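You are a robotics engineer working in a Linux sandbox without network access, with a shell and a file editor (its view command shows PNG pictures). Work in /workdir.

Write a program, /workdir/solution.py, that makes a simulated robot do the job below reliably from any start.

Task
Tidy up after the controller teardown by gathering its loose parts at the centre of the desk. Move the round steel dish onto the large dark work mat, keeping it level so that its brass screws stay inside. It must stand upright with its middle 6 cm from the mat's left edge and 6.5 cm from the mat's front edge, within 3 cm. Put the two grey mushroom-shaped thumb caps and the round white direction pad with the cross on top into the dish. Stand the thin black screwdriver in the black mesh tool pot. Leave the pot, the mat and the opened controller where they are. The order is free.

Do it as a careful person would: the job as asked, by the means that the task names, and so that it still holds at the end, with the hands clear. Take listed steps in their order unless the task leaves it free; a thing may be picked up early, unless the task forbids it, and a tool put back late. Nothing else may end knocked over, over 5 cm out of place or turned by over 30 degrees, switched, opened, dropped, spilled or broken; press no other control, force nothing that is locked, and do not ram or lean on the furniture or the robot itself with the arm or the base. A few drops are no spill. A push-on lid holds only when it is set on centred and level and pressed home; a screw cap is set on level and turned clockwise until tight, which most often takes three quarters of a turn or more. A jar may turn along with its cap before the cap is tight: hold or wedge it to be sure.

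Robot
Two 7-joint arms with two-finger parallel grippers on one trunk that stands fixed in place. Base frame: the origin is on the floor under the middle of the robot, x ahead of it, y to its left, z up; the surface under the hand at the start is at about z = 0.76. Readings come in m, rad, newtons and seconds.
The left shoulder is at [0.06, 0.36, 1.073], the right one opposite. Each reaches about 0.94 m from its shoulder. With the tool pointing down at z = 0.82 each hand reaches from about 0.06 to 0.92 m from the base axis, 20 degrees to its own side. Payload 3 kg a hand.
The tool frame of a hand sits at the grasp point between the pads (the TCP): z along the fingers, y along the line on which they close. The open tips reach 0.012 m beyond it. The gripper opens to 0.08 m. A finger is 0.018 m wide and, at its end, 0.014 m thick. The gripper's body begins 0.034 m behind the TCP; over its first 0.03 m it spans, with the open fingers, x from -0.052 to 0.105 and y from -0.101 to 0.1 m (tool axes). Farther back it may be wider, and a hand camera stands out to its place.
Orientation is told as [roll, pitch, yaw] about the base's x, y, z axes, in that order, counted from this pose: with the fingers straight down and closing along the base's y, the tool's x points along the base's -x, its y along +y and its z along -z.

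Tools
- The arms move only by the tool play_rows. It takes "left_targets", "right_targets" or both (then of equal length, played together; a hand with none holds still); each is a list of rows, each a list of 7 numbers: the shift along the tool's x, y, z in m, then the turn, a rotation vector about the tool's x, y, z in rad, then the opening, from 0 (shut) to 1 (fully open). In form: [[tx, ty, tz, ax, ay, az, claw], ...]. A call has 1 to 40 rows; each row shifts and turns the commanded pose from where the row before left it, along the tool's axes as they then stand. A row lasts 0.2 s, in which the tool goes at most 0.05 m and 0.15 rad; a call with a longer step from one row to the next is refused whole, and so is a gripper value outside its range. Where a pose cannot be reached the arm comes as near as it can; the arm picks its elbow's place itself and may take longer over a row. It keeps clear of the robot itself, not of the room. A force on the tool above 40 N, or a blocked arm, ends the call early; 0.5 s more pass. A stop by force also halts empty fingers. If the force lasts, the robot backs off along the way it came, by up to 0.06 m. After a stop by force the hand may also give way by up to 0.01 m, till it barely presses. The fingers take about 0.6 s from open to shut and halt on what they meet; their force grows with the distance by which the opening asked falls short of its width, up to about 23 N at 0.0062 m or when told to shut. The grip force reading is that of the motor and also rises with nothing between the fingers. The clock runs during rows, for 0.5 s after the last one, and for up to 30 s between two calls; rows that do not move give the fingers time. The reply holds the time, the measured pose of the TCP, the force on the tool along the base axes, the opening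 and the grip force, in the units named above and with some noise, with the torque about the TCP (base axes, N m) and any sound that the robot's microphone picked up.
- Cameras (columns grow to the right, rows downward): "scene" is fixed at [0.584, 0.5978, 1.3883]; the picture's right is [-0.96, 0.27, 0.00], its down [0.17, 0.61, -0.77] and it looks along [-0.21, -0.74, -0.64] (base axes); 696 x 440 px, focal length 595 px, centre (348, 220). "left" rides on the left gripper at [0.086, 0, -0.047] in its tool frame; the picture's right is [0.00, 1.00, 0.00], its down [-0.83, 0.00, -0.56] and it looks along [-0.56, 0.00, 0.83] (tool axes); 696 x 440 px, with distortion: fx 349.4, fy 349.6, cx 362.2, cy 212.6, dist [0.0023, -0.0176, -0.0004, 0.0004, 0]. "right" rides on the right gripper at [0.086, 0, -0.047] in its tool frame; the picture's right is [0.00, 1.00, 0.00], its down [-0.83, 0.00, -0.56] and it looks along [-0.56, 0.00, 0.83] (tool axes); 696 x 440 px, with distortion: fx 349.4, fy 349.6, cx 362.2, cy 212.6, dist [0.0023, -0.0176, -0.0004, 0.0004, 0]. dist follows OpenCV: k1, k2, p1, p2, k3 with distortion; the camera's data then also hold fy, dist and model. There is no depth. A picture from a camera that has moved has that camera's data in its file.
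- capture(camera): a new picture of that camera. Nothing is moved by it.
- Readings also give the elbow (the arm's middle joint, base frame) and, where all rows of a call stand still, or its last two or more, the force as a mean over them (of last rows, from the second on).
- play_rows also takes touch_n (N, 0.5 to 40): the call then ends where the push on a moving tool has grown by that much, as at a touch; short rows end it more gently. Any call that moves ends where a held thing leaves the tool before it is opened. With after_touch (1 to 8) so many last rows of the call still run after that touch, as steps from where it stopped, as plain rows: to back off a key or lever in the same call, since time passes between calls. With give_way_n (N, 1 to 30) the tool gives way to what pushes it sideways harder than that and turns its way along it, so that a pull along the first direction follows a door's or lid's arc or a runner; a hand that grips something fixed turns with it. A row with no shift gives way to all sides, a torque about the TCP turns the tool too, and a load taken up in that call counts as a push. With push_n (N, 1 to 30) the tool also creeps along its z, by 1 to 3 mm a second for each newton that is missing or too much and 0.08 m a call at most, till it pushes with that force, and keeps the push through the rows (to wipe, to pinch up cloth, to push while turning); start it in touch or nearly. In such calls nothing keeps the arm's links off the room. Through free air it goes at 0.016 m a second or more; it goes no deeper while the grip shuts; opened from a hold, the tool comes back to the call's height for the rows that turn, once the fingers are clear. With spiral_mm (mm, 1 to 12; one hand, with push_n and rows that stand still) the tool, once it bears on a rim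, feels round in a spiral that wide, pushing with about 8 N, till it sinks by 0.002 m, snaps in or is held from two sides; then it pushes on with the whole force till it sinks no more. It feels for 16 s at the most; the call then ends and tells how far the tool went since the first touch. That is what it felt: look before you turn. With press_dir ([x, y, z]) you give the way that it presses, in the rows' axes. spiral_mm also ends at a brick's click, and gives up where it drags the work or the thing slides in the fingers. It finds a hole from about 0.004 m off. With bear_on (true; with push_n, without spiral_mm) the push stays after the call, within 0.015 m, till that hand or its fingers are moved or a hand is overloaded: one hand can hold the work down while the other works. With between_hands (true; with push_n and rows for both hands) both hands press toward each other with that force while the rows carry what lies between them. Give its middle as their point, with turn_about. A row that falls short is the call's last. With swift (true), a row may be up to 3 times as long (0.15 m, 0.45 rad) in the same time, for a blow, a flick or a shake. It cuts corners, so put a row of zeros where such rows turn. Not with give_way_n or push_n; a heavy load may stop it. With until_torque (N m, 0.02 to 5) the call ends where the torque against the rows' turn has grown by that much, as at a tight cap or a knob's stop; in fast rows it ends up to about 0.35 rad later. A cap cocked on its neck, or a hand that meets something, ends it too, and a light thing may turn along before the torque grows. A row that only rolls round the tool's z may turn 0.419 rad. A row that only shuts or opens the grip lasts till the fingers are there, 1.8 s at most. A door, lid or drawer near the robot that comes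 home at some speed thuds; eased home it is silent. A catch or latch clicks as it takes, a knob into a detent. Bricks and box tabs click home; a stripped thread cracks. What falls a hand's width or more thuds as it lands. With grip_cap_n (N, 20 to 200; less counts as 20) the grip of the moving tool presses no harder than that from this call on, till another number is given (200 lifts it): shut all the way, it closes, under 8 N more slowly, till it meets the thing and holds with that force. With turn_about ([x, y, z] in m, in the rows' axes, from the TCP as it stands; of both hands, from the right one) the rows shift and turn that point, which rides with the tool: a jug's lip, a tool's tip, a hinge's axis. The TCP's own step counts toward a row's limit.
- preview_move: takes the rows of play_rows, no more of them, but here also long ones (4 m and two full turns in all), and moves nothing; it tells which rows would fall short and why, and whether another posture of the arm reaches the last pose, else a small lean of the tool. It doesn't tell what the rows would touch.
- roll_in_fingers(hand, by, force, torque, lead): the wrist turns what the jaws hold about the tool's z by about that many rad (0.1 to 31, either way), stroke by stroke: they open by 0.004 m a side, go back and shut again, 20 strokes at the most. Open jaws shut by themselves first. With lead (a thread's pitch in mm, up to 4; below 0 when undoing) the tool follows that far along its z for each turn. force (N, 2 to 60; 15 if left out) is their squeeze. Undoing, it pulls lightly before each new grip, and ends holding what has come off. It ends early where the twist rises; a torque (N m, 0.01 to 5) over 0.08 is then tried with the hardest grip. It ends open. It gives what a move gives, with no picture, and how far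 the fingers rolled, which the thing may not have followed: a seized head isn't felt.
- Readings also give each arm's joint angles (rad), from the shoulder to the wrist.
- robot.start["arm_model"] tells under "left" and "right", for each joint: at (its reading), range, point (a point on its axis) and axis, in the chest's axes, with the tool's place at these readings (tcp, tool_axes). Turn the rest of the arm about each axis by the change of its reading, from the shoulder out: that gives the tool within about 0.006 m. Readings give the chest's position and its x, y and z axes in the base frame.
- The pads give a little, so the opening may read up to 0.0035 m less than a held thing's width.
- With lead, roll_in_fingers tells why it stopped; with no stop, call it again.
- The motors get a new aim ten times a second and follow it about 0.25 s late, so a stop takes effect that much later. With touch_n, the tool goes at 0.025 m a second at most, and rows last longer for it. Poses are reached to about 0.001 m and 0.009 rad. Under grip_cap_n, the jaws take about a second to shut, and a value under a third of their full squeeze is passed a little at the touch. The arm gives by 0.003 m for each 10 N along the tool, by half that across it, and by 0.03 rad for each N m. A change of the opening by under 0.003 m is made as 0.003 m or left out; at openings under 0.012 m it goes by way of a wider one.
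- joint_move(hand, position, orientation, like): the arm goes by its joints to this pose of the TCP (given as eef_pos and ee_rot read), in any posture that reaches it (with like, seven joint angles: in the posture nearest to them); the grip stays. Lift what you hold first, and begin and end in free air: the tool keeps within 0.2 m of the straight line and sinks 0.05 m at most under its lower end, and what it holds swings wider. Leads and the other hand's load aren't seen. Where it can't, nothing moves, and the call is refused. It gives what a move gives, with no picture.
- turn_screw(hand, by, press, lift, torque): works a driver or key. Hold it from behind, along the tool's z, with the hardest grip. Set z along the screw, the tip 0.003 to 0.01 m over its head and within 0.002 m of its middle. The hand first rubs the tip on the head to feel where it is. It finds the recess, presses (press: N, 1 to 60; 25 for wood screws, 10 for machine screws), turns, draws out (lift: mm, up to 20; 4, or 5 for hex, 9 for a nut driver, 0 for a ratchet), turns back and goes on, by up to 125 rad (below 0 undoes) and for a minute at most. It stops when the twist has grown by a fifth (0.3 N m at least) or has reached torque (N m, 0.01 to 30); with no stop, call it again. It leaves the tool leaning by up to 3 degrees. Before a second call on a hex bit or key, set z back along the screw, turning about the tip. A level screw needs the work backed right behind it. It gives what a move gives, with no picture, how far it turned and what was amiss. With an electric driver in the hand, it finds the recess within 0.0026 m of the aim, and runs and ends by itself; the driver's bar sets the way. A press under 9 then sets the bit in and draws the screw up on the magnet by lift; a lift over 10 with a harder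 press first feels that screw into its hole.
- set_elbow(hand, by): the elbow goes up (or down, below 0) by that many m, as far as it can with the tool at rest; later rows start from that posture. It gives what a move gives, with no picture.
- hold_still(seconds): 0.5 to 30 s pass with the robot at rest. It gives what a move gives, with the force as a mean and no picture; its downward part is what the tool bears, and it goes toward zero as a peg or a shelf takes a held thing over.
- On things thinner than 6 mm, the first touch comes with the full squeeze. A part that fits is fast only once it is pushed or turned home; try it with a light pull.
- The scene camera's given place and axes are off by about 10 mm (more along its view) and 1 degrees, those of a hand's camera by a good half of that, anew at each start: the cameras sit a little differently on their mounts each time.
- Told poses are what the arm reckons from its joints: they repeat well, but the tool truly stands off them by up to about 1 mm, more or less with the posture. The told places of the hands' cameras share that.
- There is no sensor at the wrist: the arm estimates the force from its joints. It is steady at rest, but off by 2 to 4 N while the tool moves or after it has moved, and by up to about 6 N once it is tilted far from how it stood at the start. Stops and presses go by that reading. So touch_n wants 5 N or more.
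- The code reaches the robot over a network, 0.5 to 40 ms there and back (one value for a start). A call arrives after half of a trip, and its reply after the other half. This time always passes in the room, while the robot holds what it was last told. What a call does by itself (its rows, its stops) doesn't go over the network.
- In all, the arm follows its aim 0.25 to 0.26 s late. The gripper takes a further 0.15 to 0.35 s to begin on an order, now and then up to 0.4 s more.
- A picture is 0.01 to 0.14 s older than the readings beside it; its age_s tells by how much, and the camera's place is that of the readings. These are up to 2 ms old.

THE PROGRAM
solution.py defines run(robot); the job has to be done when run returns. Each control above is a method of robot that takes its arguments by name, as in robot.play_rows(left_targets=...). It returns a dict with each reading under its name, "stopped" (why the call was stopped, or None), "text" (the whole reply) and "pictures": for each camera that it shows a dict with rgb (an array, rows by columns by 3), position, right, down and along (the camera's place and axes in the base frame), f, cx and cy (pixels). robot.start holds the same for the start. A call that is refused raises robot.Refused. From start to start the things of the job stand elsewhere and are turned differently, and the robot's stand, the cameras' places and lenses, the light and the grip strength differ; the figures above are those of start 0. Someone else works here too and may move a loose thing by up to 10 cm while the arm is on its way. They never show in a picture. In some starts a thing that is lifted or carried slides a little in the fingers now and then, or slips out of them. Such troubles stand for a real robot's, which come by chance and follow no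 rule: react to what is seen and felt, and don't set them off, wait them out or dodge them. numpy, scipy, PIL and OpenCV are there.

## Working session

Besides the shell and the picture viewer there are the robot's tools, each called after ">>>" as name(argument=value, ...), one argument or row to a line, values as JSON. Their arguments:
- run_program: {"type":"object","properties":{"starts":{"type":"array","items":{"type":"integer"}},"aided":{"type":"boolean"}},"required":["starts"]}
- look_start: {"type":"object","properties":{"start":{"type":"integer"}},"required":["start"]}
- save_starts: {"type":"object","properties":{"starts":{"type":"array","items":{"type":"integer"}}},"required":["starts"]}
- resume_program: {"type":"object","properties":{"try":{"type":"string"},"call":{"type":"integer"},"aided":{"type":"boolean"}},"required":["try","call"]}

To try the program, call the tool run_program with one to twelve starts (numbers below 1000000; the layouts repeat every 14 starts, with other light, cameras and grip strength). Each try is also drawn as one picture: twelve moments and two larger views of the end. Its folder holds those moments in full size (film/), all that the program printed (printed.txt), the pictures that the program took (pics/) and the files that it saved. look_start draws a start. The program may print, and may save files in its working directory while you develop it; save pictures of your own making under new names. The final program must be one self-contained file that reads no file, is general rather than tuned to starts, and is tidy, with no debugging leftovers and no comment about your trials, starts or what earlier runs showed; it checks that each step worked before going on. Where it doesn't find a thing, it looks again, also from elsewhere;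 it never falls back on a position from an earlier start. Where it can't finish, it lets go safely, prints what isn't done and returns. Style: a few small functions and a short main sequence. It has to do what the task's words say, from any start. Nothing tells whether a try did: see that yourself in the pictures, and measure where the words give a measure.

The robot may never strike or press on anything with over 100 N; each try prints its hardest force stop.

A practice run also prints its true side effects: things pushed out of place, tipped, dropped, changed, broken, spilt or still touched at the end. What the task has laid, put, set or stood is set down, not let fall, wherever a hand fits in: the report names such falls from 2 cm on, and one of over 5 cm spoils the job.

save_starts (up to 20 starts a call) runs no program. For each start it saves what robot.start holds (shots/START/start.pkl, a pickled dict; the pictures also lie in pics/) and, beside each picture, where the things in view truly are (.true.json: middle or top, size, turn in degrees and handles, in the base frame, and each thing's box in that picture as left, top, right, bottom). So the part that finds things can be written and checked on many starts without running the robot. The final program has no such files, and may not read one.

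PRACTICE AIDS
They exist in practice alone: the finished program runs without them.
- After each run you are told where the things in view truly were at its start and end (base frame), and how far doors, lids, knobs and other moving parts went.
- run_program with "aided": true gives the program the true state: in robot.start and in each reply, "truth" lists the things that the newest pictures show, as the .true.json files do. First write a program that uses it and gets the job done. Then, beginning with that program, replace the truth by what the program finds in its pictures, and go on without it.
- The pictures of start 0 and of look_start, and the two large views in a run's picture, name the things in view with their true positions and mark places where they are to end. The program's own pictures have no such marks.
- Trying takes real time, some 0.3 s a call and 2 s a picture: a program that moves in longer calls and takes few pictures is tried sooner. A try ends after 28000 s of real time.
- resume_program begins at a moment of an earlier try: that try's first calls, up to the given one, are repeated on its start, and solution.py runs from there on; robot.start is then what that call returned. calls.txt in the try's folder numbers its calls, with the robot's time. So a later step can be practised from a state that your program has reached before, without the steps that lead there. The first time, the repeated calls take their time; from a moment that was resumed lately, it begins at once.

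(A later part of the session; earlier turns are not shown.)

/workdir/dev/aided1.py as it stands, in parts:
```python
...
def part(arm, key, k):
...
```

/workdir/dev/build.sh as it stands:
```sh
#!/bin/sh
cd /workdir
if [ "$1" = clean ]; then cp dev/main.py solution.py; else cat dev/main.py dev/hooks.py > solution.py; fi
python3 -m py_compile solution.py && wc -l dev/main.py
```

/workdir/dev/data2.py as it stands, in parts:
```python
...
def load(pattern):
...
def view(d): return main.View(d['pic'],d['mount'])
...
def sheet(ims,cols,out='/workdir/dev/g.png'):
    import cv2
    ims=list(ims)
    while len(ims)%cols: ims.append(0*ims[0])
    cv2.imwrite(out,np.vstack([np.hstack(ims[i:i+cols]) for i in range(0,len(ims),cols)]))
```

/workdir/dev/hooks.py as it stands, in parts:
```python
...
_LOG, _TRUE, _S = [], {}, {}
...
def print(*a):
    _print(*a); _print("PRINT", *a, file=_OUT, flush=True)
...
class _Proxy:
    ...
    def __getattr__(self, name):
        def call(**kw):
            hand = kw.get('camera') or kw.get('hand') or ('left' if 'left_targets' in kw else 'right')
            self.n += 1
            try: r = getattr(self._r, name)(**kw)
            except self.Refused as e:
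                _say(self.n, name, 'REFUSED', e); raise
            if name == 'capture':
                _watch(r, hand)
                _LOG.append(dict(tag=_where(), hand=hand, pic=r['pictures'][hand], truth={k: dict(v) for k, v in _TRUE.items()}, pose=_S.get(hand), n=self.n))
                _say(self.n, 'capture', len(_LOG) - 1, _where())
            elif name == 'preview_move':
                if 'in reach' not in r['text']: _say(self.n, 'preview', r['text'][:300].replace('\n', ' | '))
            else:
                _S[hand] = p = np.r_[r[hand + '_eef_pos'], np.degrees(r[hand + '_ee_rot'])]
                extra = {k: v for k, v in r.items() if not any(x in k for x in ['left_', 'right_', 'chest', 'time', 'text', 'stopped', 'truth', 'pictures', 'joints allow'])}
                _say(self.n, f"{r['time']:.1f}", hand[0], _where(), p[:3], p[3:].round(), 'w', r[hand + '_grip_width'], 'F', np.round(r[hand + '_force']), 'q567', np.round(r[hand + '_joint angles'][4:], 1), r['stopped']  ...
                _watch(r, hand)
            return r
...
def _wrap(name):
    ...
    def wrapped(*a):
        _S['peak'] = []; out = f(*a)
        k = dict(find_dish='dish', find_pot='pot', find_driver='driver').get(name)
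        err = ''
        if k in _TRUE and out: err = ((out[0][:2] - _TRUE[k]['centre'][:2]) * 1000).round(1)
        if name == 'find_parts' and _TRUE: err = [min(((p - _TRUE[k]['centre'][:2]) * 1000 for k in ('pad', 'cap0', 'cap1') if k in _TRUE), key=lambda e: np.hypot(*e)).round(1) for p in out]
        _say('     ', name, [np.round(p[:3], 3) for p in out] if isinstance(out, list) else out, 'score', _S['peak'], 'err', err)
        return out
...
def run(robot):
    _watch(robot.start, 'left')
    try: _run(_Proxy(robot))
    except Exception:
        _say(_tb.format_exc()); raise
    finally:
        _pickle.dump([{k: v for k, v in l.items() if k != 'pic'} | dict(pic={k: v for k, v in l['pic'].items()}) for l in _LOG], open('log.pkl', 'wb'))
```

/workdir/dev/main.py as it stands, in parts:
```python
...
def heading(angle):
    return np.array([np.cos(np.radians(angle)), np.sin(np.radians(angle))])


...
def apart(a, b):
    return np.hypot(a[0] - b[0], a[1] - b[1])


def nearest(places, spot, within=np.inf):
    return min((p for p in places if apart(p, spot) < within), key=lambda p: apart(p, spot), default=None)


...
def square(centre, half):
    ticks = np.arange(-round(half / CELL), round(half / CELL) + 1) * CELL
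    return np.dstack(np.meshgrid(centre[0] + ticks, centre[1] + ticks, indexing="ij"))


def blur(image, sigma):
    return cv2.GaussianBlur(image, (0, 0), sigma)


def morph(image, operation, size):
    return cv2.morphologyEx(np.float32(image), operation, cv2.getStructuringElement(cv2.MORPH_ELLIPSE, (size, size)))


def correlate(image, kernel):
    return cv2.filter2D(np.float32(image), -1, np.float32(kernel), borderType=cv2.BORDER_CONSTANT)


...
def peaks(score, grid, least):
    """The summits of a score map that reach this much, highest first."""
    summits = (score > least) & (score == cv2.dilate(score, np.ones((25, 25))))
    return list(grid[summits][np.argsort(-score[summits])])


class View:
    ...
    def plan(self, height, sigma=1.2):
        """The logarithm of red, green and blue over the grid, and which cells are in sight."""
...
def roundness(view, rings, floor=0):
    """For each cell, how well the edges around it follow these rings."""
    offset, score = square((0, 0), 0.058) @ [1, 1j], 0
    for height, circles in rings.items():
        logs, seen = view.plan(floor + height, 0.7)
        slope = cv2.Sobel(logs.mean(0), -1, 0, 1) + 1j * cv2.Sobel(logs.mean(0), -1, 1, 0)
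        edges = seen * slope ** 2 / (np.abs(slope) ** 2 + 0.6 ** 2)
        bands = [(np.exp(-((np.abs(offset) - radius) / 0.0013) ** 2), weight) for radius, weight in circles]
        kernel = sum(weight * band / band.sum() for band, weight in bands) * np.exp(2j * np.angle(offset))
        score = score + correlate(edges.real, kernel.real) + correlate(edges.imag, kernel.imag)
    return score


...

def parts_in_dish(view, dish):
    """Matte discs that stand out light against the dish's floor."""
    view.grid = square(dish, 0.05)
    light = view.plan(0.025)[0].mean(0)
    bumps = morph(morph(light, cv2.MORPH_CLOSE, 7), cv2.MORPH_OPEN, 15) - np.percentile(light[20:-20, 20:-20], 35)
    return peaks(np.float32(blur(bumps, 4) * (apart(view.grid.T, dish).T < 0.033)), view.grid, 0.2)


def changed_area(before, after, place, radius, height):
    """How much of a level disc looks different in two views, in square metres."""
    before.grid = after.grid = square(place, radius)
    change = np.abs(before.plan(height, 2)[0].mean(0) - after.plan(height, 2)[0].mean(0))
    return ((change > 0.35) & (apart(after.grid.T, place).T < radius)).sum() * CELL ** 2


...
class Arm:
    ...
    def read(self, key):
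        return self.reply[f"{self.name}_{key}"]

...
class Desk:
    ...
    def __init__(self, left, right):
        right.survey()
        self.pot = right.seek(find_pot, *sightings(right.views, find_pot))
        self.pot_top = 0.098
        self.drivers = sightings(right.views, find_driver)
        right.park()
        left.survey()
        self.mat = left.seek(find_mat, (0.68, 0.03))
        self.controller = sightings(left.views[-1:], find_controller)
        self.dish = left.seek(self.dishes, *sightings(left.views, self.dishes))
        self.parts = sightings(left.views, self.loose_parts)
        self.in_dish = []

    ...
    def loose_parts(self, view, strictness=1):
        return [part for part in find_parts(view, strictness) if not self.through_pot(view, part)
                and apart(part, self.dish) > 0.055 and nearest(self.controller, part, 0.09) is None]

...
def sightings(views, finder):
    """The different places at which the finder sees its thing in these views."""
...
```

```bash
cd /workdir/dev && cat > t_in.py <<'EOF'
from data2 import *
from main import *
np.set_printoptions(precision=2,suppress=True,linewidth=200)
def score(view,dish,pc=60,er=11,R=17):
    view.grid = square(dish, 0.05)
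    light = blur(morph(view.plan(0.027)[0].mean(0), cv2.MORPH_CLOSE, 7), 1.5)
    around = [np.roll(light, np.int32(R * heading(a)), (0, 1)) for a in range(0, 360, 20)]
    return np.float32(blur(morph(light, cv2.MORPH_ERODE, er) - np.percentile(around, pc, 0),1.5) * (apart(view.grid.T, dish).T < 0.033))
pats=sys.argv[1:]
for pat in pats:
  for d in load(pat):
    if d['tag'] in('dish check','final') or 'look_into' in d['tag']:
        c=d['truth']['dish']['centre']; v=view(d); out=[]
        n=sum(apart(d['truth'][k]['centre'],c)<0.045 for k in('pad','cap0','cap1') if k in d['truth'])
        for kw in (dict(),dict(pc=50),dict(er=15),dict(pc=70,er=13)):
            s=score(v,c,**kw)
            out.append(np.r_[np.sort(s[(s>0.0)&(s==cv2.dilate(s,np.ones((25,25))))])[::-1],0,0,0,0][n-1:n+1])
        print(d['run'],d['i'],n,*out)
EOF
python3 t_in.py '008_*' '006_*'
```

```text
008_start0 13 1 [0.74 0.32] [0.84 0.35] [0.61 0.23] [0.63 0.25]
008_start0 17 2 [0.82 0.11] [0.9  0.15] [0.61 0.07] [0.67 0.06]
008_start0 37 2 [0.74 0.25] [0.85 0.29] [0.55 0.13] [0.6  0.13]
006_start0 19 1 [0.78 0.76] [0.87 0.85] [0.53 0.52] [0.62 0.51]
006_start0 25 1 [0.8  0.75] [0.89 0.85] [0.55 0.53] [0.65 0.51]
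006_start0 31 1 [0.77 0.72] [0.87 0.81] [0.51 0.51] [0.61 0.5 ]
006_start0 36 1 [0.81 0.28] [0.89 0.32] [0.52 0.2 ] [0.67 0.19]
006_start1 19 1 [1.23 0.71] [1.3  0.84] [0.91 0.51] [0.92 0.52]
006_start1 25 1 [1.2  0.71] [1.25 0.83] [0.89 0.5 ] [0.9  0.52]
006_start1 31 1 [1.24 0.73] [1.31 0.87] [0.94 0.53] [0.95 0.53]
006_start1 36 1 [0.84 0.11] [0.9  0.16] [0.57 0.06] [0.66 0.05]
006_start2 19 1 [1.14 0.76] [1.25 0.85] [0.79 0.55] [0.86 0.53]
006_start2 25 1 [1.1  0.75] [1.22 0.87] [0.76 0.55] [0.84 0.53]
006_start2 31 1 [1.08 0.76] [1.21 0.87] [0.74 0.55] [0.83 0.54]
006_start2 36 1 [0.91 0.1 ] [0.99 0.14] [0.65 0.08] [0.75 0.07]
006_start3 19 1 [1.09 0.65] [1.16 0.72] [0.77 0.45] [0.89 0.48]
006_start3 25 1 [1.13 0.66] [1.21 0.74] [0.81 0.48] [0.9  0.49]
006_start3 31 1 [1.1  0.65] [1.18 0.73] [0.77 0.46] [0.86 0.47]
006_start3 36 1 [0.74 0.11] [0.85 0.16] [0.44 0.06] [0.57 0.05]
```

```bash
cd /workdir/dev && cat > t_in.py <<'EOF'
from data2 import *
from main import *
np.set_printoptions(precision=2,suppress=True,linewidth=200)
def score(view,dish,size=31,close=7,eps=0.06,h=0.027,lo=0.008,hi=0.014,sg=1.5):
    view.grid = square(dish, 0.05)
    light = morph(view.plan(h,0.7)[0].mean(0), cv2.MORPH_CLOSE, close)
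    def at(radius,a): return np.roll(light, np.int32(np.round(radius * heading(a))), (0, 1))
    drops=[np.max([at(r,a)-at(r+3,a) for r in range(7,13)],0) for a in range(0,360,20)]
    s=np.mean(np.clip(np.array(drops)/eps,0,1),0)
    return np.float32(blur(s,sg) * (apart(view.grid.T, dish).T < 0.033))
def score2(view,dish,close=7,eps=0.6,h=0.027,radii=(0.0095,0.012),w=0.0015):
    view.grid = square(dish, 0.05)
    light = morph(view.plan(h,0.7)[0].mean(0), cv2.MORPH_CLOSE, close)
    slope = cv2.Sobel(light, -1, 0, 1) + 1j * cv2.Sobel(light, -1, 1, 0)
    unit = slope/np.sqrt(np.abs(slope)**2+eps**2)
    offset = square((0, 0), 0.02) @ [1, 1j]; S=[]
    for r in radii:
        band=np.exp(-((np.abs(offset) - r) / w) ** 2); k=-band/band.sum()*np.exp(1j*np.angle(offset))
        S.append(correlate(unit.real,k.real)+correlate(unit.imag,k.imag))
    return np.float32(np.max(S,0) * (apart(view.grid.T, dish).T < 0.033))
pats=sys.argv[1:]
V=[(score,dict(eps=.3)),(score,dict(eps=.5)),(score2,dict()),(score2,dict(eps=1.2)),(score2,dict(eps=1.2,close=11))]
R=[]
for pat in pats:
  for d in load(pat):
    if d['tag'] in('dish check','final') or 'look_into' in d['tag']:
        c=d['truth']['dish']['centre']; v=view(d); out=[]
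        n=sum(apart(d['truth'][k]['centre'],c)<0.045 for k in('pad','cap0','cap1') if k in d['truth'])
        for f,kw in V:
            s=f(v,c,**kw)
            out.append(np.r_[1,np.sort(s[(s>0.0)&(s==cv2.dilate(s,np.ones((25,25))))])[::-1],0,0,0,0][n:n+2])
        R.append(out)
R=np.array(R)
for k,(f,kw) in enumerate(V): print(f.__name__,kw,np.sort(R[:,k,0])[:6],np.sort(R[:,k,1])[::-1][:6])
EOF
python3 t_in.py '008_*' '006_*'
```

```text
score {'eps': 0.3} [0.94 0.97 0.97 0.98 0.98 0.98] [0.88 0.87 0.87 0.87 0.87 0.86]
score {'eps': 0.5} [0.9  0.92 0.92 0.94 0.94 0.94] [0.7  0.7  0.7  0.69 0.69 0.69]
score2 {} [0.66 0.67 0.69 0.69 0.7  0.72] [0.7  0.7  0.69 0.69 0.69 0.69]
score2 {'eps': 1.2} [0.56 0.58 0.58 0.58 0.59 0.61] [0.53 0.53 0.52 0.52 0.52 0.52]
score2 {'eps': 1.2, 'close': 11} [0.53 0.55 0.57 0.57 0.57 0.58] [0.5  0.5  0.5  0.5  0.49 0.49]
```

```bash
cd /workdir/dev && cat >> t_in.py <<'EOF'
ims=[]
for d in list(load('006_start[01]'))+list(load('008*')):
    if (d['run'][:3]=='006' and d['i'] in (19,36)) or (d['run'][:3]=='008' and d['i'] in (17,)):
        c=d['truth']['dish']['centre']; v=view(d)
        s=score(v,c,eps=.5); s2=score2(v,c,eps=1.2)
        light = morph(v.plan(0.027,0.7)[0].mean(0), cv2.MORPH_CLOSE, 7)
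        ims+=[cv2.resize(np.uint8(np.clip(x,0,255)),None,fx=2,fy=2) for x in ((light-3)*100,s*255,s2*255)]
sheet(ims,6)
EOF
python3 t_in.py '008_*'
```

```text
score {'eps': 0.3} [0.94 0.97 0.98] [0.72 0.54 0.44]
score {'eps': 0.5} [0.9  0.92 0.94] [0.54 0.39 0.34]
score2 {} [0.69 0.72 0.79] [0.53 0.49 0.33]
score2 {'eps': 1.2} [0.59 0.61 0.68] [0.35 0.31 0.21]
score2 {'eps': 1.2, 'close': 11} [0.53 0.57 0.66] [0.25 0.1  0.08]
```

View /workdir/dev/g.png

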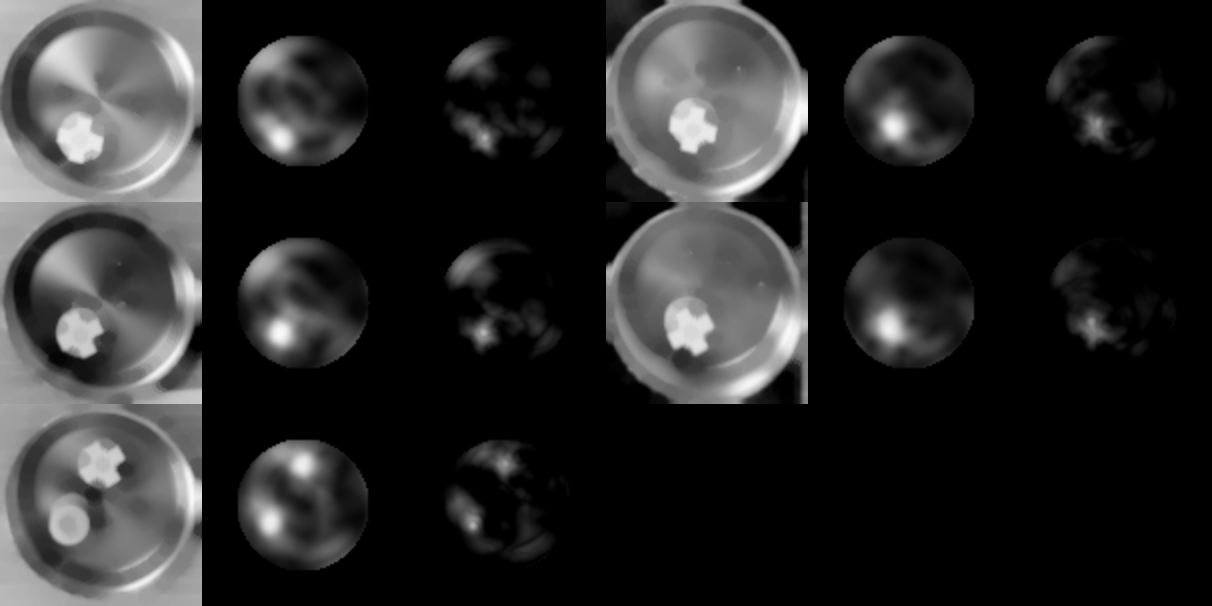

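```bash
cd /workdir && python3 - <<'EOF'
s=open('dev/main.py').read()
s=s.replace('''        slope = cv2.Sobel(logs.mean(0), -1, 0, 1) + 1j * cv2.Sobel(logs.mean(0), -1, 1, 0)
        edges = seen * slope ** 2 / (np.abs(slope) ** 2 + 0.6 ** 2)
''','''        tones = logs.mean(0), 5 * blur(logs[0] - logs[1:].mean(0), 0.7)
        slopes = np.array([cv2.Sobel(tone, -1, 0, 1) + 1j * cv2.Sobel(tone, -1, 1, 0) for tone in tones])
        edges = seen * (slopes ** 2).sum(0) / ((np.abs(slopes) ** 2).sum(0) + 0.5)
''')
a=s.index('def parts_in_dish'); b=s.index('def changed_area')
s=s[:a]+'''def parts_in_dish(view, dish):
    """Discs whose lightness drops sharply all round, which tells them from the glints of the steel."""
    def at(radius, angle):
        return np.roll(light, np.int32(np.round(radius * heading(angle))), (0, 1))

    view.grid = square(dish, 0.05)
    light = morph(view.plan(0.027, 0.7)[0].mean(0), cv2.MORPH_CLOSE, 7)
    drops = [np.max([at(r, angle) - at(r + 3, angle) for r in range(7, 13)], 0) for angle in range(0, 360, 20)]
    score = blur(np.clip(drops, 0, 0.5).mean(0), 1.5) * (apart(view.grid.T, dish).T < 0.035)
    return peaks(np.float32(score), view.grid, 0.38)


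'''+s[b:]
s=s.replace("self.parts = sightings(left.views, self.loose_parts)","self.parts = sightings(right.views + left.views, self.loose_parts)")
s=s.replace("and apart(part, self.dish) > 0.055 and nearest(self.controller, part, 0.09) is None]","and apart(part, self.dish) > 0.055 and part[0] < self.mat[0] + 0.04 and part[1] > -0.3]")
open('dev/main.py','w').write(s)
h=open('dev/hooks.py').read()
h=h.replace("r['text'][:300]","r['text'][:90]")
h=h.replace("        if name == 'find_parts' and _TRUE:","        if name == 'camera_mount': _S.setdefault('mounts', {})['left' if a[1][1] > 0 else 'right'] = out\n        if name == 'find_parts' and _TRUE:")
h=h.replace("    finally:\n","    finally:\n        if len(_S.get('mounts', {})) == 2: _pickle.dump(_S['mounts'], open('mounts.pkl', 'wb'))\n")
open('dev/hooks.py','w').write(h)
EOF
dev/build.sh
```

```text
645 dev/main.py
```

>>> run_program(
  starts=[20,21,22,23,24,25,26,27],
  aided=true,
)

```text
start 20: the program ran to its end; ended at 183 s after 103 calls; force stops 0; side effects: none; picture: runs/009_start20/film.png
truly, at the start (base frame, m): screw dish middle [0.59, 0.333, 0.772], turned 88.0 degrees; black work mat top [0.743, 0.04, 0.763], turned -90.0 degrees; black precision screwdriver middle [0.747, -0.137, 0.769], turned 161.0 degrees; tool pot middle [0.612, -0.392, 0.809], turned -155.0 degrees; white direction pad middle [0.461, -0.103, 0.764], turned -129.0 degrees; used thumb cap middle [0.629, 0.102, 0.77], turned 45.0 degrees; used thumb cap middle [0.634, -0.081, 0.77], turned 129.0 degrees; repair card middle [0.71, 0.38, 0.76], turned -86.0 degrees; white cell pack middle [0.821, 0.302, 0.765], turned -87.0 degrees; open ink pad middle [0.815, 0.415, 0.765], turned -90.0 degrees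; foam swab middle [0.762, -0.276, 0.763], turned -8.0 degrees; right motor lead middle [0.801, -0.096, 0.792]; blue cell pack middle [0.863, 0.306, 0.765], turned -95.0 degrees; green thumbstick board middle [0.74, -0.395, 0.772], turned -85.0 degrees; silicone heat mat middle [0.738, -0.388, 0.761], turned -88.0 degrees; grey-faced rumble motor middle [0.789, -0.082, 0.772], turned -86.0 degrees
truly, at the end (base frame, m): screw dish middle [0.745, 0.04, 0.775], turned 92.0 degrees; black work mat top [0.743, 0.04, 0.763], turned -90.0 degrees; black precision screwdriver middle [0.613, -0.416, 0.829], turned 118.0 degrees; tool pot middle [0.612, -0.392, 0.809], turned -155.0 degrees; white direction pad middle [0.757, 0.057, 0.781], turned -60.0 degrees; used thumb cap middle [0.752, 0.026, 0.787], turned -10.0 degrees; used thumb cap middle [0.723, 0.038, 0.787], turned 166.0 degrees
truly, parts that move: parts scale tare button slides from 0 (shut) to 2 (open) mm: -0 at the start, -0 to -0 on the way, -0 at the end; soldering temperature dial turns from 0 (shut) to 250 (open) degrees: 130 at the start, 130 to 130 on the way, 130 at the end; soldering station switch slides from 0 (shut) to 10 (open) mm: 0 at the start, 0 to 0 on the way, 0 at the end; inner thumbstick turns from 0 (shut) to 22 (open) degrees: 0 at the start, 0 to 0 on the way, 0 at the end; outer thumbstick turns from 0 (shut) to 22 (open) degrees: 0 at the start, 0 to 0 on the way, 0 at the end; right trigger turns from 0 (shut) to 18 (open) degrees: -0 at the start, -0 to -0 on the way, -0 at the end; right bumper button slides from 0 (shut) to 1 (open) mm: -0 at the start, -0 to -0 on the way, -0 at the end
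in dish 0 1
in dish 1 2
in dish 2 3
changed 0.000484

start 21: the program ran to its end; ended at 226 s after 128 calls; force stops 0; side effects: none; picture: runs/009_start21/film.png
truly, at the start (base frame, m): screw dish middle [0.498, 0.287, 0.772], turned 41.0 degrees; black work mat top [0.643, 0.04, 0.763], turned -90.0 degrees; black precision screwdriver middle [0.647, -0.137, 0.769], turned 161.0 degrees; tool pot middle [0.391, -0.256, 0.809], turned 68.0 degrees; white direction pad middle [0.36, 0.032, 0.764], turned -31.0 degrees; used thumb cap middle [0.544, 0.065, 0.77], turned -151.0 degrees; used thumb cap middle [0.431, -0.041, 0.77], turned 112.0 degrees; repair card middle [0.61, 0.38, 0.76], turned -86.0 degrees; red battery lead middle [0.714, -0.088, 0.794]; right trigger middle [0.763, -0.127, 0.8], turned to -0.0 degrees (shut 0.0, open 18.0); grey-faced rumble motor middle [0.689, -0.082, 0.772], turned -86.0 degrees; opened game controller middle [0.741, -0.071, 0.792], turned -107.0 degrees; pouch battery middle [0.697, -0.055, 0.773], turned -62.0 degrees; white cell pack middle [0.721, 0.302, 0.765], turned -87.0 degrees; right bumper button middle [0.768, -0.122, 0.783], slid to -0.0 (shut 0.0, open 0.001); open ink pad middle [0.715, 0.415, 0.765], turned -90.0 degrees
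truly, at the end (base frame, m): screw dish middle [0.643, 0.043, 0.775], turned 41.0 degrees; black work mat top [0.643, 0.04, 0.763], turned -90.0 degrees; black precision screwdriver middle [0.402, -0.28, 0.829], turned 135.0 degrees; tool pot middle [0.392, -0.258, 0.809], turned 68.0 degrees; white direction pad middle [0.62, 0.04, 0.783], turned 16.0 degrees; used thumb cap middle [0.643, 0.031, 0.788], turned 175.0 degrees; used thumb cap middle [0.659, 0.054, 0.787], turned -173.0 degrees; repair card middle [0.61, 0.38, 0.76], turned -86.0 degrees; green thumbstick board middle [0.64, -0.395, 0.772], turned -85.0 degrees; silicone heat mat middle [0.638, -0.388, 0.761], turned -88.0 degrees; soldering iron cord middle [0.621, -0.518, 0.766]; soldering iron middle [0.655, -0.58, 0.798], turned 90.0 degrees
truly, parts that move: right trigger turns from 0 (shut) to 18 (open) degrees: -0 at the start, -0 to -0 on the way, -0 at the end; right bumper button slides from 0 (shut) to 1 (open) mm: -0 at the start, -0 to -0 on the way, -0 at the end; parts scale tare button slides from 0 (shut) to 2 (open) mm: -0 at the start, -0 to -0 on the way, -0 at the end; outer thumbstick turns from 0 (shut) to 22 (open) degrees: 0 at the start, 0 to 0 on the way, 0 at the end; inner thumbstick turns from 0 (shut) to 22 (open) degrees: 0 at the start, 0 to 0 on the way, 0 at the end; left trigger turns from 0 (shut) to 18 (open) degrees: -0 at the start, -0 to -0 on the way, -0 at the end; charge key slides from 0 (shut) to 2 (open) mm: -0 at the start, -0 to -0 on the way, -0 at the end; right paddle microswitch button slides from 0 (shut) to 1 (open) mm: -0 at the start, -0 to -0 on the way, -0 at the end
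in dish 0 1
putting a part in the dish: the fingers missed it
in dish 1 2
in dish 2 3
changed 0.0005099999999999999

start 22: the program ran to its end; ended at 216 s after 149 calls; force stops 0; side effects: none; picture: runs/009_start22/film.png
truly, at the start (base frame, m): screw dish middle [0.706, 0.148, 0.772], turned -165.0 degrees; black work mat top [0.693, -0.01, 0.763], turned -90.0 degrees; black precision screwdriver middle [0.697, -0.187, 0.769], turned 161.0 degrees; tool pot middle [0.525, -0.357, 0.809], turned -22.0 degrees; white direction pad middle [0.549, 0.023, 0.764], turned 152.0 degrees; used thumb cap middle [0.36, 0.242, 0.77], turned 92.0 degrees; used thumb cap middle [0.395, -0.159, 0.77], turned -89.0 degrees; repair card middle [0.66, 0.33, 0.76], turned -86.0 degrees; open ink pad middle [0.765, 0.365, 0.765], turned -90.0 degrees; white cell pack middle [0.771, 0.252, 0.765], turned -87.0 degrees; blue cell pack middle [0.813, 0.256, 0.765], turned -95.0 degrees; rubber stamp middle [0.85, 0.37, 0.799], turned -90.0 degrees; parts scale tare button middle [0.704, 0.515, 0.779], slid to -0.0 (shut 0.0, open 0.002); black cell pack middle [0.855, 0.26, 0.765], turned -84.0 degrees; red battery lead middle [0.764, -0.138, 0.794]; right trigger middle [0.813, -0.177, 0.8], turned to -0.0 degrees (shut 0.0, open 18.0)
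truly, at the end (base frame, m): screw dish middle [0.695, -0.01, 0.775], turned -162.0 degrees; black work mat top [0.693, -0.01, 0.763], turned -90.0 degrees; black precision screwdriver middle [0.527, -0.381, 0.829], turned 110.0 degrees; tool pot middle [0.525, -0.357, 0.809], turned -22.0 degrees; white direction pad middle [0.703, -0.023, 0.783], turned 99.0 degrees; used thumb cap middle [0.675, -0.013, 0.787], turned 106.0 degrees; used thumb cap middle [0.711, 0.004, 0.787], turned -7.0 degrees; repair card middle [0.66, 0.33, 0.76], turned -86.0 degrees
truly, parts that move: parts scale tare button slides from 0 (shut) to 2 (open) mm: -0 at the start, -0 to -0 on the way, -0 at the end; right trigger turns from 0 (shut) to 18 (open) degrees: -0 at the start, -0 to -0 on the way, -0 at the end; top right spares cabinet drawer slides from 0 (shut) to 125 (open) mm: 0 at the start, 0 to 0 on the way, 0 at the end; inner thumbstick turns from 0 (shut) to 22 (open) degrees: 0 at the start, 0 to 0 on the way, 0 at the end; soldering temperature dial turns from 0 (shut) to 250 (open) degrees: 130 at the start, 130 to 130 on the way, 130 at the end; soldering station switch slides from 0 (shut) to 10 (open) mm: 0 at the start, 0 to 0 on the way, 0 at the end; left trigger turns from 0 (shut) to 18 (open) degrees: -0 at the start, -0 to -0 on the way, -0 at the end; right bumper button slides from 0 (shut) to 1 (open) mm: -0 at the start, -0 to -0 on the way, -0 at the end
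in dish 0 1
in dish 1 2
putting a part in the dish: the left hand has no way to get at it
putting a part in the dish: the left hand has no way to get at it
in dish 2 3
changed 0.00039999999999999996

start 23: the program ran to its end; ended at 189 s after 103 calls; force stops 0; side effects: none; picture: runs/009_start23/film.png
truly, at the start (base frame, m): screw dish middle [0.524, 0.196, 0.772], turned -178.0 degrees; black work mat top [0.693, -0.01, 0.763], turned -90.0 degrees; black precision screwdriver middle [0.697, -0.187, 0.769], turned 161.0 degrees; tool pot middle [0.543, -0.345, 0.809], turned 44.0 degrees; white direction pad middle [0.375, -0.151, 0.764], turned 127.0 degrees; used thumb cap middle [0.371, -0.025, 0.77], turned -161.0 degrees; used thumb cap middle [0.512, -0.032, 0.77], turned -72.0 degrees; green thumbstick board middle [0.69, -0.445, 0.772], turned -85.0 degrees; foam swab middle [0.712, -0.325, 0.763], turned -8.0 degrees; silicone heat mat middle [0.688, -0.438, 0.761], turned -88.0 degrees; soldering station switch middle [0.815, -0.515, 0.833], slid to 0.0 (shut 0.0, open 0.01); repair card middle [0.66, 0.33, 0.76], turned -86.0 degrees; soldering temperature dial middle [0.783, -0.5, 0.78], turned to 130.0 degrees (shut 0.0, open 250.0); red battery lead middle [0.764, -0.138, 0.794]; right trigger middle [0.813, -0.177, 0.8], turned to -0.0 degrees (shut 0.0, open 18.0); wire clip middle [0.814, -0.25, 0.764], turned -90.0 degrees
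truly, at the end (base frame, m): screw dish middle [0.691, -0.011, 0.775], turned 179.0 degrees; black work mat top [0.693, -0.01, 0.763], turned -90.0 degrees; black precision screwdriver middle [0.545, -0.369, 0.829], turned 123.0 degrees; tool pot middle [0.543, -0.345, 0.809], turned 44.0 degrees; white direction pad middle [0.707, 0.001, 0.781], turned -155.0 degrees; used thumb cap middle [0.668, -0.012, 0.787], turned -112.0 degrees; used thumb cap middle [0.694, -0.025, 0.787], turned -120.0 degrees; repair card middle [0.66, 0.33, 0.76], turned -86.0 degrees; green thumbstick board middle [0.69, -0.445, 0.772], turned -85.0 degrees
truly, parts that move: soldering station switch slides from 0 (shut) to 10 (open) mm: 0 at the start, 0 to 0 on the way, 0 at the end; soldering temperature dial turns from 0 (shut) to 250 (open) degrees: 130 at the start, 130 to 130 on the way, 130 at the end; right trigger turns from 0 (shut) to 18 (open) degrees: -0 at the start, -0 to -0 on the way, -0 at the end; inner thumbstick turns from 0 (shut) to 22 (open) degrees: 0 at the start, 0 to 0 on the way, 0 at the end; parts scale tare button slides from 0 (shut) to 2 (open) mm: -0 at the start, -0 to -0 on the way, -0 at the end; left trigger turns from 0 (shut) to 18 (open) degrees: -0 at the start, -0 to -0 on the way, -0 at the end; outer thumbstick turns from 0 (shut) to 22 (open) degrees: 0 at the start, 0 to 0 on the way, 0 at the end; right bumper button slides from 0 (shut) to 1 (open) mm: -0 at the start, -0 to -0 on the way, -0 at the end
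in dish 0 1
in dish 1 2
in dish 2 3
changed 0.000423

start 24: the program ran to its end; ended at 185 s after 103 calls; force stops 0; side effects: none; picture: runs/009_start24/film.png
truly, at the start (base frame, m): screw dish middle [0.601, 0.216, 0.772], turned -55.0 degrees; black work mat top [0.693, -0.01, 0.763], turned -90.0 degrees; black precision screwdriver middle [0.697, -0.187, 0.769], turned 161.0 degrees; tool pot middle [0.528, -0.356, 0.809], turned 153.0 degrees; white direction pad middle [0.391, 0.205, 0.764], turned 116.0 degrees; used thumb cap middle [0.435, 0.253, 0.77], turned -124.0 degrees; used thumb cap middle [0.533, -0.008, 0.77], turned -20.0 degrees; right motor lead middle [0.751, -0.146, 0.792]; red battery lead middle [0.764, -0.138, 0.794]; grey-faced rumble motor middle [0.739, -0.132, 0.772], turned -86.0 degrees; right trigger middle [0.813, -0.177, 0.8], turned to -0.0 degrees (shut 0.0, open 18.0); opened game controller middle [0.791, -0.122, 0.792], turned -107.0 degrees; pouch battery middle [0.747, -0.105, 0.773], turned -62.0 degrees; left motor lead middle [0.771, -0.084, 0.789]; foam swab middle [0.712, -0.325, 0.763], turned -8.0 degrees; right bumper button middle [0.818, -0.172, 0.783], slid to -0.0 (shut 0.0, open 0.001)
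truly, at the end (base frame, m): screw dish middle [0.692, -0.011, 0.775], turned -57.0 degrees; black work mat top [0.693, -0.01, 0.763], turned -90.0 degrees; black precision screwdriver middle [0.529, -0.381, 0.829], turned 119.0 degrees; tool pot middle [0.528, -0.356, 0.809], turned 153.0 degrees; white direction pad middle [0.672, -0.01, 0.783], turned 130.0 degrees; used thumb cap middle [0.698, -0.026, 0.787], turned 150.0 degrees; used thumb cap middle [0.708, -0.001, 0.787], turned 38.0 degrees; repair card middle [0.66, 0.33, 0.76], turned -86.0 degrees; green thumbstick board middle [0.69, -0.445, 0.772], turned -85.0 degrees
truly, parts that move: right trigger turns from 0 (shut) to 18 (open) degrees: -0 at the start, -0 to -0 on the way, -0 at the end; right bumper button slides from 0 (shut) to 1 (open) mm: -0 at the start, -0 to -0 on the way, -0 at the end; soldering temperature dial turns from 0 (shut) to 250 (open) degrees: 130 at the start, 130 to 130 on the way, 130 at the end; parts scale tare button slides from 0 (shut) to 2 (open) mm: -0 at the start, -0 to -0 on the way, -0 at the end; inner thumbstick turns from 0 (shut) to 22 (open) degrees: 0 at the start, 0 to 0 on the way, 0 at the end; left trigger turns from 0 (shut) to 18 (open) degrees: -0 at the start, -0 to -0 on the way, -0 at the end; outer thumbstick turns from 0 (shut) to 22 (open) degrees: 0 at the start, 0 to 0 on the way, 0 at the end; right trigger microswitch button slides from 0 (shut) to 1 (open) mm: -0 at the start, -0 to -0 on the way, -0 at the end
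in dish 0 1
in dish 1 2
in dish 2 3
changed 0.000415

start 25: the program ran to its end; ended at 213 s after 118 calls; force stops 0; side effects: none; picture: runs/009_start25/film.png
truly, at the start (base frame, m): screw dish middle [0.525, 0.331, 0.772], turned -94.0 degrees; black work mat top [0.693, -0.01, 0.763], turned -90.0 degrees; black precision screwdriver middle [0.697, -0.187, 0.769], turned 161.0 degrees; tool pot middle [0.508, -0.391, 0.809], turned 170.0 degrees; white direction pad middle [0.452, -0.097, 0.764], turned 130.0 degrees; used thumb cap middle [0.361, -0.036, 0.77], turned 108.0 degrees; used thumb cap middle [0.447, -0.173, 0.77], turned 54.0 degrees; red battery lead middle [0.764, -0.138, 0.794]; grey-faced rumble motor middle [0.739, -0.132, 0.772], turned -86.0 degrees; pouch battery middle [0.747, -0.105, 0.773], turned -62.0 degrees; right trigger middle [0.813, -0.177, 0.8], turned to -0.0 degrees (shut 0.0, open 18.0); repair card middle [0.66, 0.33, 0.76], turned -86.0 degrees; opened game controller middle [0.791, -0.122, 0.792], turned -107.0 degrees; foam swab middle [0.712, -0.325, 0.763], turned -8.0 degrees; silver-faced rumble motor middle [0.761, -0.082, 0.772], turned -94.0 degrees; work mat middle [0.753, -0.103, 0.761], turned -90.0 degrees
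truly, at the end (base frame, m): screw dish middle [0.692, -0.009, 0.775], turned -90.0 degrees; black work mat top [0.693, -0.01, 0.763], turned -90.0 degrees; black precision screwdriver middle [0.508, -0.414, 0.828], turned 113.0 degrees; tool pot middle [0.508, -0.392, 0.809], turned 171.0 degrees; white direction pad middle [0.705, 0.008, 0.781], turned -160.0 degrees; used thumb cap middle [0.699, -0.024, 0.787], turned 88.0 degrees; used thumb cap middle [0.672, -0.011, 0.787], turned 101.0 degrees; repair card middle [0.66, 0.33, 0.76], turned -86.0 degrees
truly, parts that move: right trigger turns from 0 (shut) to 18 (open) degrees: -0 at the start, -0 to -0 on the way, -0 at the end; inner thumbstick turns from 0 (shut) to 22 (open) degrees: 0 at the start, 0 to 0 on the way, 0 at the end; soldering temperature dial turns from 0 (shut) to 250 (open) degrees: 130 at the start, 130 to 130 on the way, 130 at the end; soldering station switch slides from 0 (shut) to 10 (open) mm: 0 at the start, 0 to 0 on the way, 0 at the end; parts scale tare button slides from 0 (shut) to 2 (open) mm: -0 at the start, -0 to -0 on the way, -0 at the end; outer thumbstick turns from 0 (shut) to 22 (open) degrees: 0 at the start, 0 to 0 on the way, 0 at the end; right bumper button slides from 0 (shut) to 1 (open) mm: -0 at the start, -0 to -0 on the way, -0 at the end; right paddle microswitch button slides from 0 (shut) to 1 (open) mm: -0 at the start, -0 to -0 on the way, -0 at the end
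in dish 0 1
putting a part in the dish: the fingers missed it
in dish 1 2
in dish 2 3
changed 0.000348

start 26: the program ran to its end; ended at 182 s after 103 calls; force stops 1, the hardest at 40 N; side effects: none; picture: runs/009_start26/film.png
truly, at the start (base frame, m): screw dish middle [0.582, 0.298, 0.772], turned 87.0 degrees; black work mat top [0.743, 0.09, 0.763], turned -90.0 degrees; black precision screwdriver middle [0.747, -0.087, 0.769], turned 161.0 degrees; tool pot middle [0.452, -0.313, 0.809], turned 151.0 degrees; white direction pad middle [0.646, -0.037, 0.764], turned 51.0 degrees; used thumb cap middle [0.643, 0.089, 0.77], turned 32.0 degrees; used thumb cap middle [0.449, 0.073, 0.77], turned 156.0 degrees
truly, at the end (base frame, m): screw dish middle [0.743, 0.091, 0.775], turned 89.0 degrees; black work mat top [0.743, 0.09, 0.763], turned -90.0 degrees; black precision screwdriver middle [0.457, -0.341, 0.83], turned 129.0 degrees; tool pot middle [0.452, -0.316, 0.809], turned 152.0 degrees; white direction pad middle [0.757, 0.106, 0.781], turned 105.0 degrees; used thumb cap middle [0.749, 0.077, 0.787], turned -28.0 degrees; used thumb cap middle [0.725, 0.092, 0.787], turned -176.0 degrees
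truly, parts that move: soldering temperature dial turns from 0 (shut) to 250 (open) degrees: 130 at the start, 130 to 130 on the way, 130 at the end; soldering station switch slides from 0 (shut) to 10 (open) mm: 0 at the start, 0 to 0 on the way, 0 at the end; inner thumbstick turns from 0 (shut) to 22 (open) degrees: 0 at the start, 0 to 0 on the way, 0 at the end; outer thumbstick turns from 0 (shut) to 22 (open) degrees: 0 at the start, 0 to 0 on the way, 0 at the end; left trigger turns from 0 (shut) to 18 (open) degrees: -0 at the start, -0 to -0 on the way, -0 at the end; right trigger turns from 0 (shut) to 18 (open) degrees: -0 at the start, -0 to -0 on the way, -0 at the end; right bumper button slides from 0 (shut) to 1 (open) mm: -0 at the start, -0 to -0 on the way, -0 at the end; left bumper button slides from 0 (shut) to 1 (open) mm: -0 at the start, -0 to -0 on the way, -0 at the end
in dish 0 1
in dish 1 2
in dish 2 3
changed 0.0005729999999999999

start 27: the program ran to its end; ended at 195 s after 109 calls; force stops 0; side effects: none; picture: runs/009_start27/film.png
truly, at the start (base frame, m): screw dish middle [0.673, 0.214, 0.772], turned -79.0 degrees; black work mat top [0.743, -0.01, 0.763], turned -90.0 degrees; black precision screwdriver middle [0.747, -0.187, 0.769], turned 161.0 degrees; tool pot middle [0.546, -0.117, 0.809], turned 55.0 degrees; white direction pad middle [0.515, 0.054, 0.764], turned -107.0 degrees; used thumb cap middle [0.622, 0.0, 0.77], turned 146.0 degrees; used thumb cap middle [0.439, -0.145, 0.77], turned 26.0 degrees; right motor lead middle [0.801, -0.146, 0.792]; repair card middle [0.71, 0.33, 0.76], turned -86.0 degrees; red battery lead middle [0.814, -0.138, 0.794]; grey-faced rumble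 motor middle [0.789, -0.132, 0.772], turned -86.0 degrees; foam swab middle [0.762, -0.326, 0.763], turned -8.0 degrees; pouch battery middle [0.797, -0.105, 0.773], turned -62.0 degrees; right trigger middle [0.863, -0.177, 0.8], turned to -0.0 degrees (shut 0.0, open 18.0); opened game controller middle [0.841, -0.122, 0.792], turned -107.0 degrees; work mat middle [0.803, -0.103, 0.761], turned -90.0 degrees
truly, at the end (base frame, m): screw dish middle [0.744, -0.012, 0.775], turned -83.0 degrees; black work mat top [0.743, -0.01, 0.763], turned -90.0 degrees; black precision screwdriver middle [0.559, -0.138, 0.829], turned 147.0 degrees; tool pot middle [0.546, -0.117, 0.809], turned 55.0 degrees; white direction pad middle [0.722, -0.009, 0.782], turned -84.0 degrees; used thumb cap middle [0.749, -0.027, 0.787], turned 61.0 degrees; used thumb cap middle [0.764, 0.001, 0.787], turned 80.0 degrees
truly, parts that move: right trigger turns from 0 (shut) to 18 (open) degrees: -0 at the start, -0 to -0 on the way, -0 at the end; parts scale tare button slides from 0 (shut) to 2 (open) mm: -0 at the start, -0 to -0 on the way, -0 at the end; inner thumbstick turns from 0 (shut) to 22 (open) degrees: 0 at the start, 0 to 0 on the way, 0 at the end; charge key slides from 0 (shut) to 2 (open) mm: -0 at the start, -0 to -0 on the way, -0 at the end; outer thumbstick turns from 0 (shut) to 22 (open) degrees: 0 at the start, 0 to 0 on the way, 0 at the end; right bumper button slides from 0 (shut) to 1 (open) mm: -0 at the start, -0 to -0 on the way, -0 at the end; right paddle microswitch button slides from 0 (shut) to 1 (open) mm: -0 at the start, -0 to -0 on the way, -0 at the end; right trigger microswitch button slides from 0 (shut) to 1 (open) mm: -0 at the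 start, -0 to -0 on the way, -0 at the end
in dish 0 1
in dish 1 2
in dish 2 3
changed 0.000395
```

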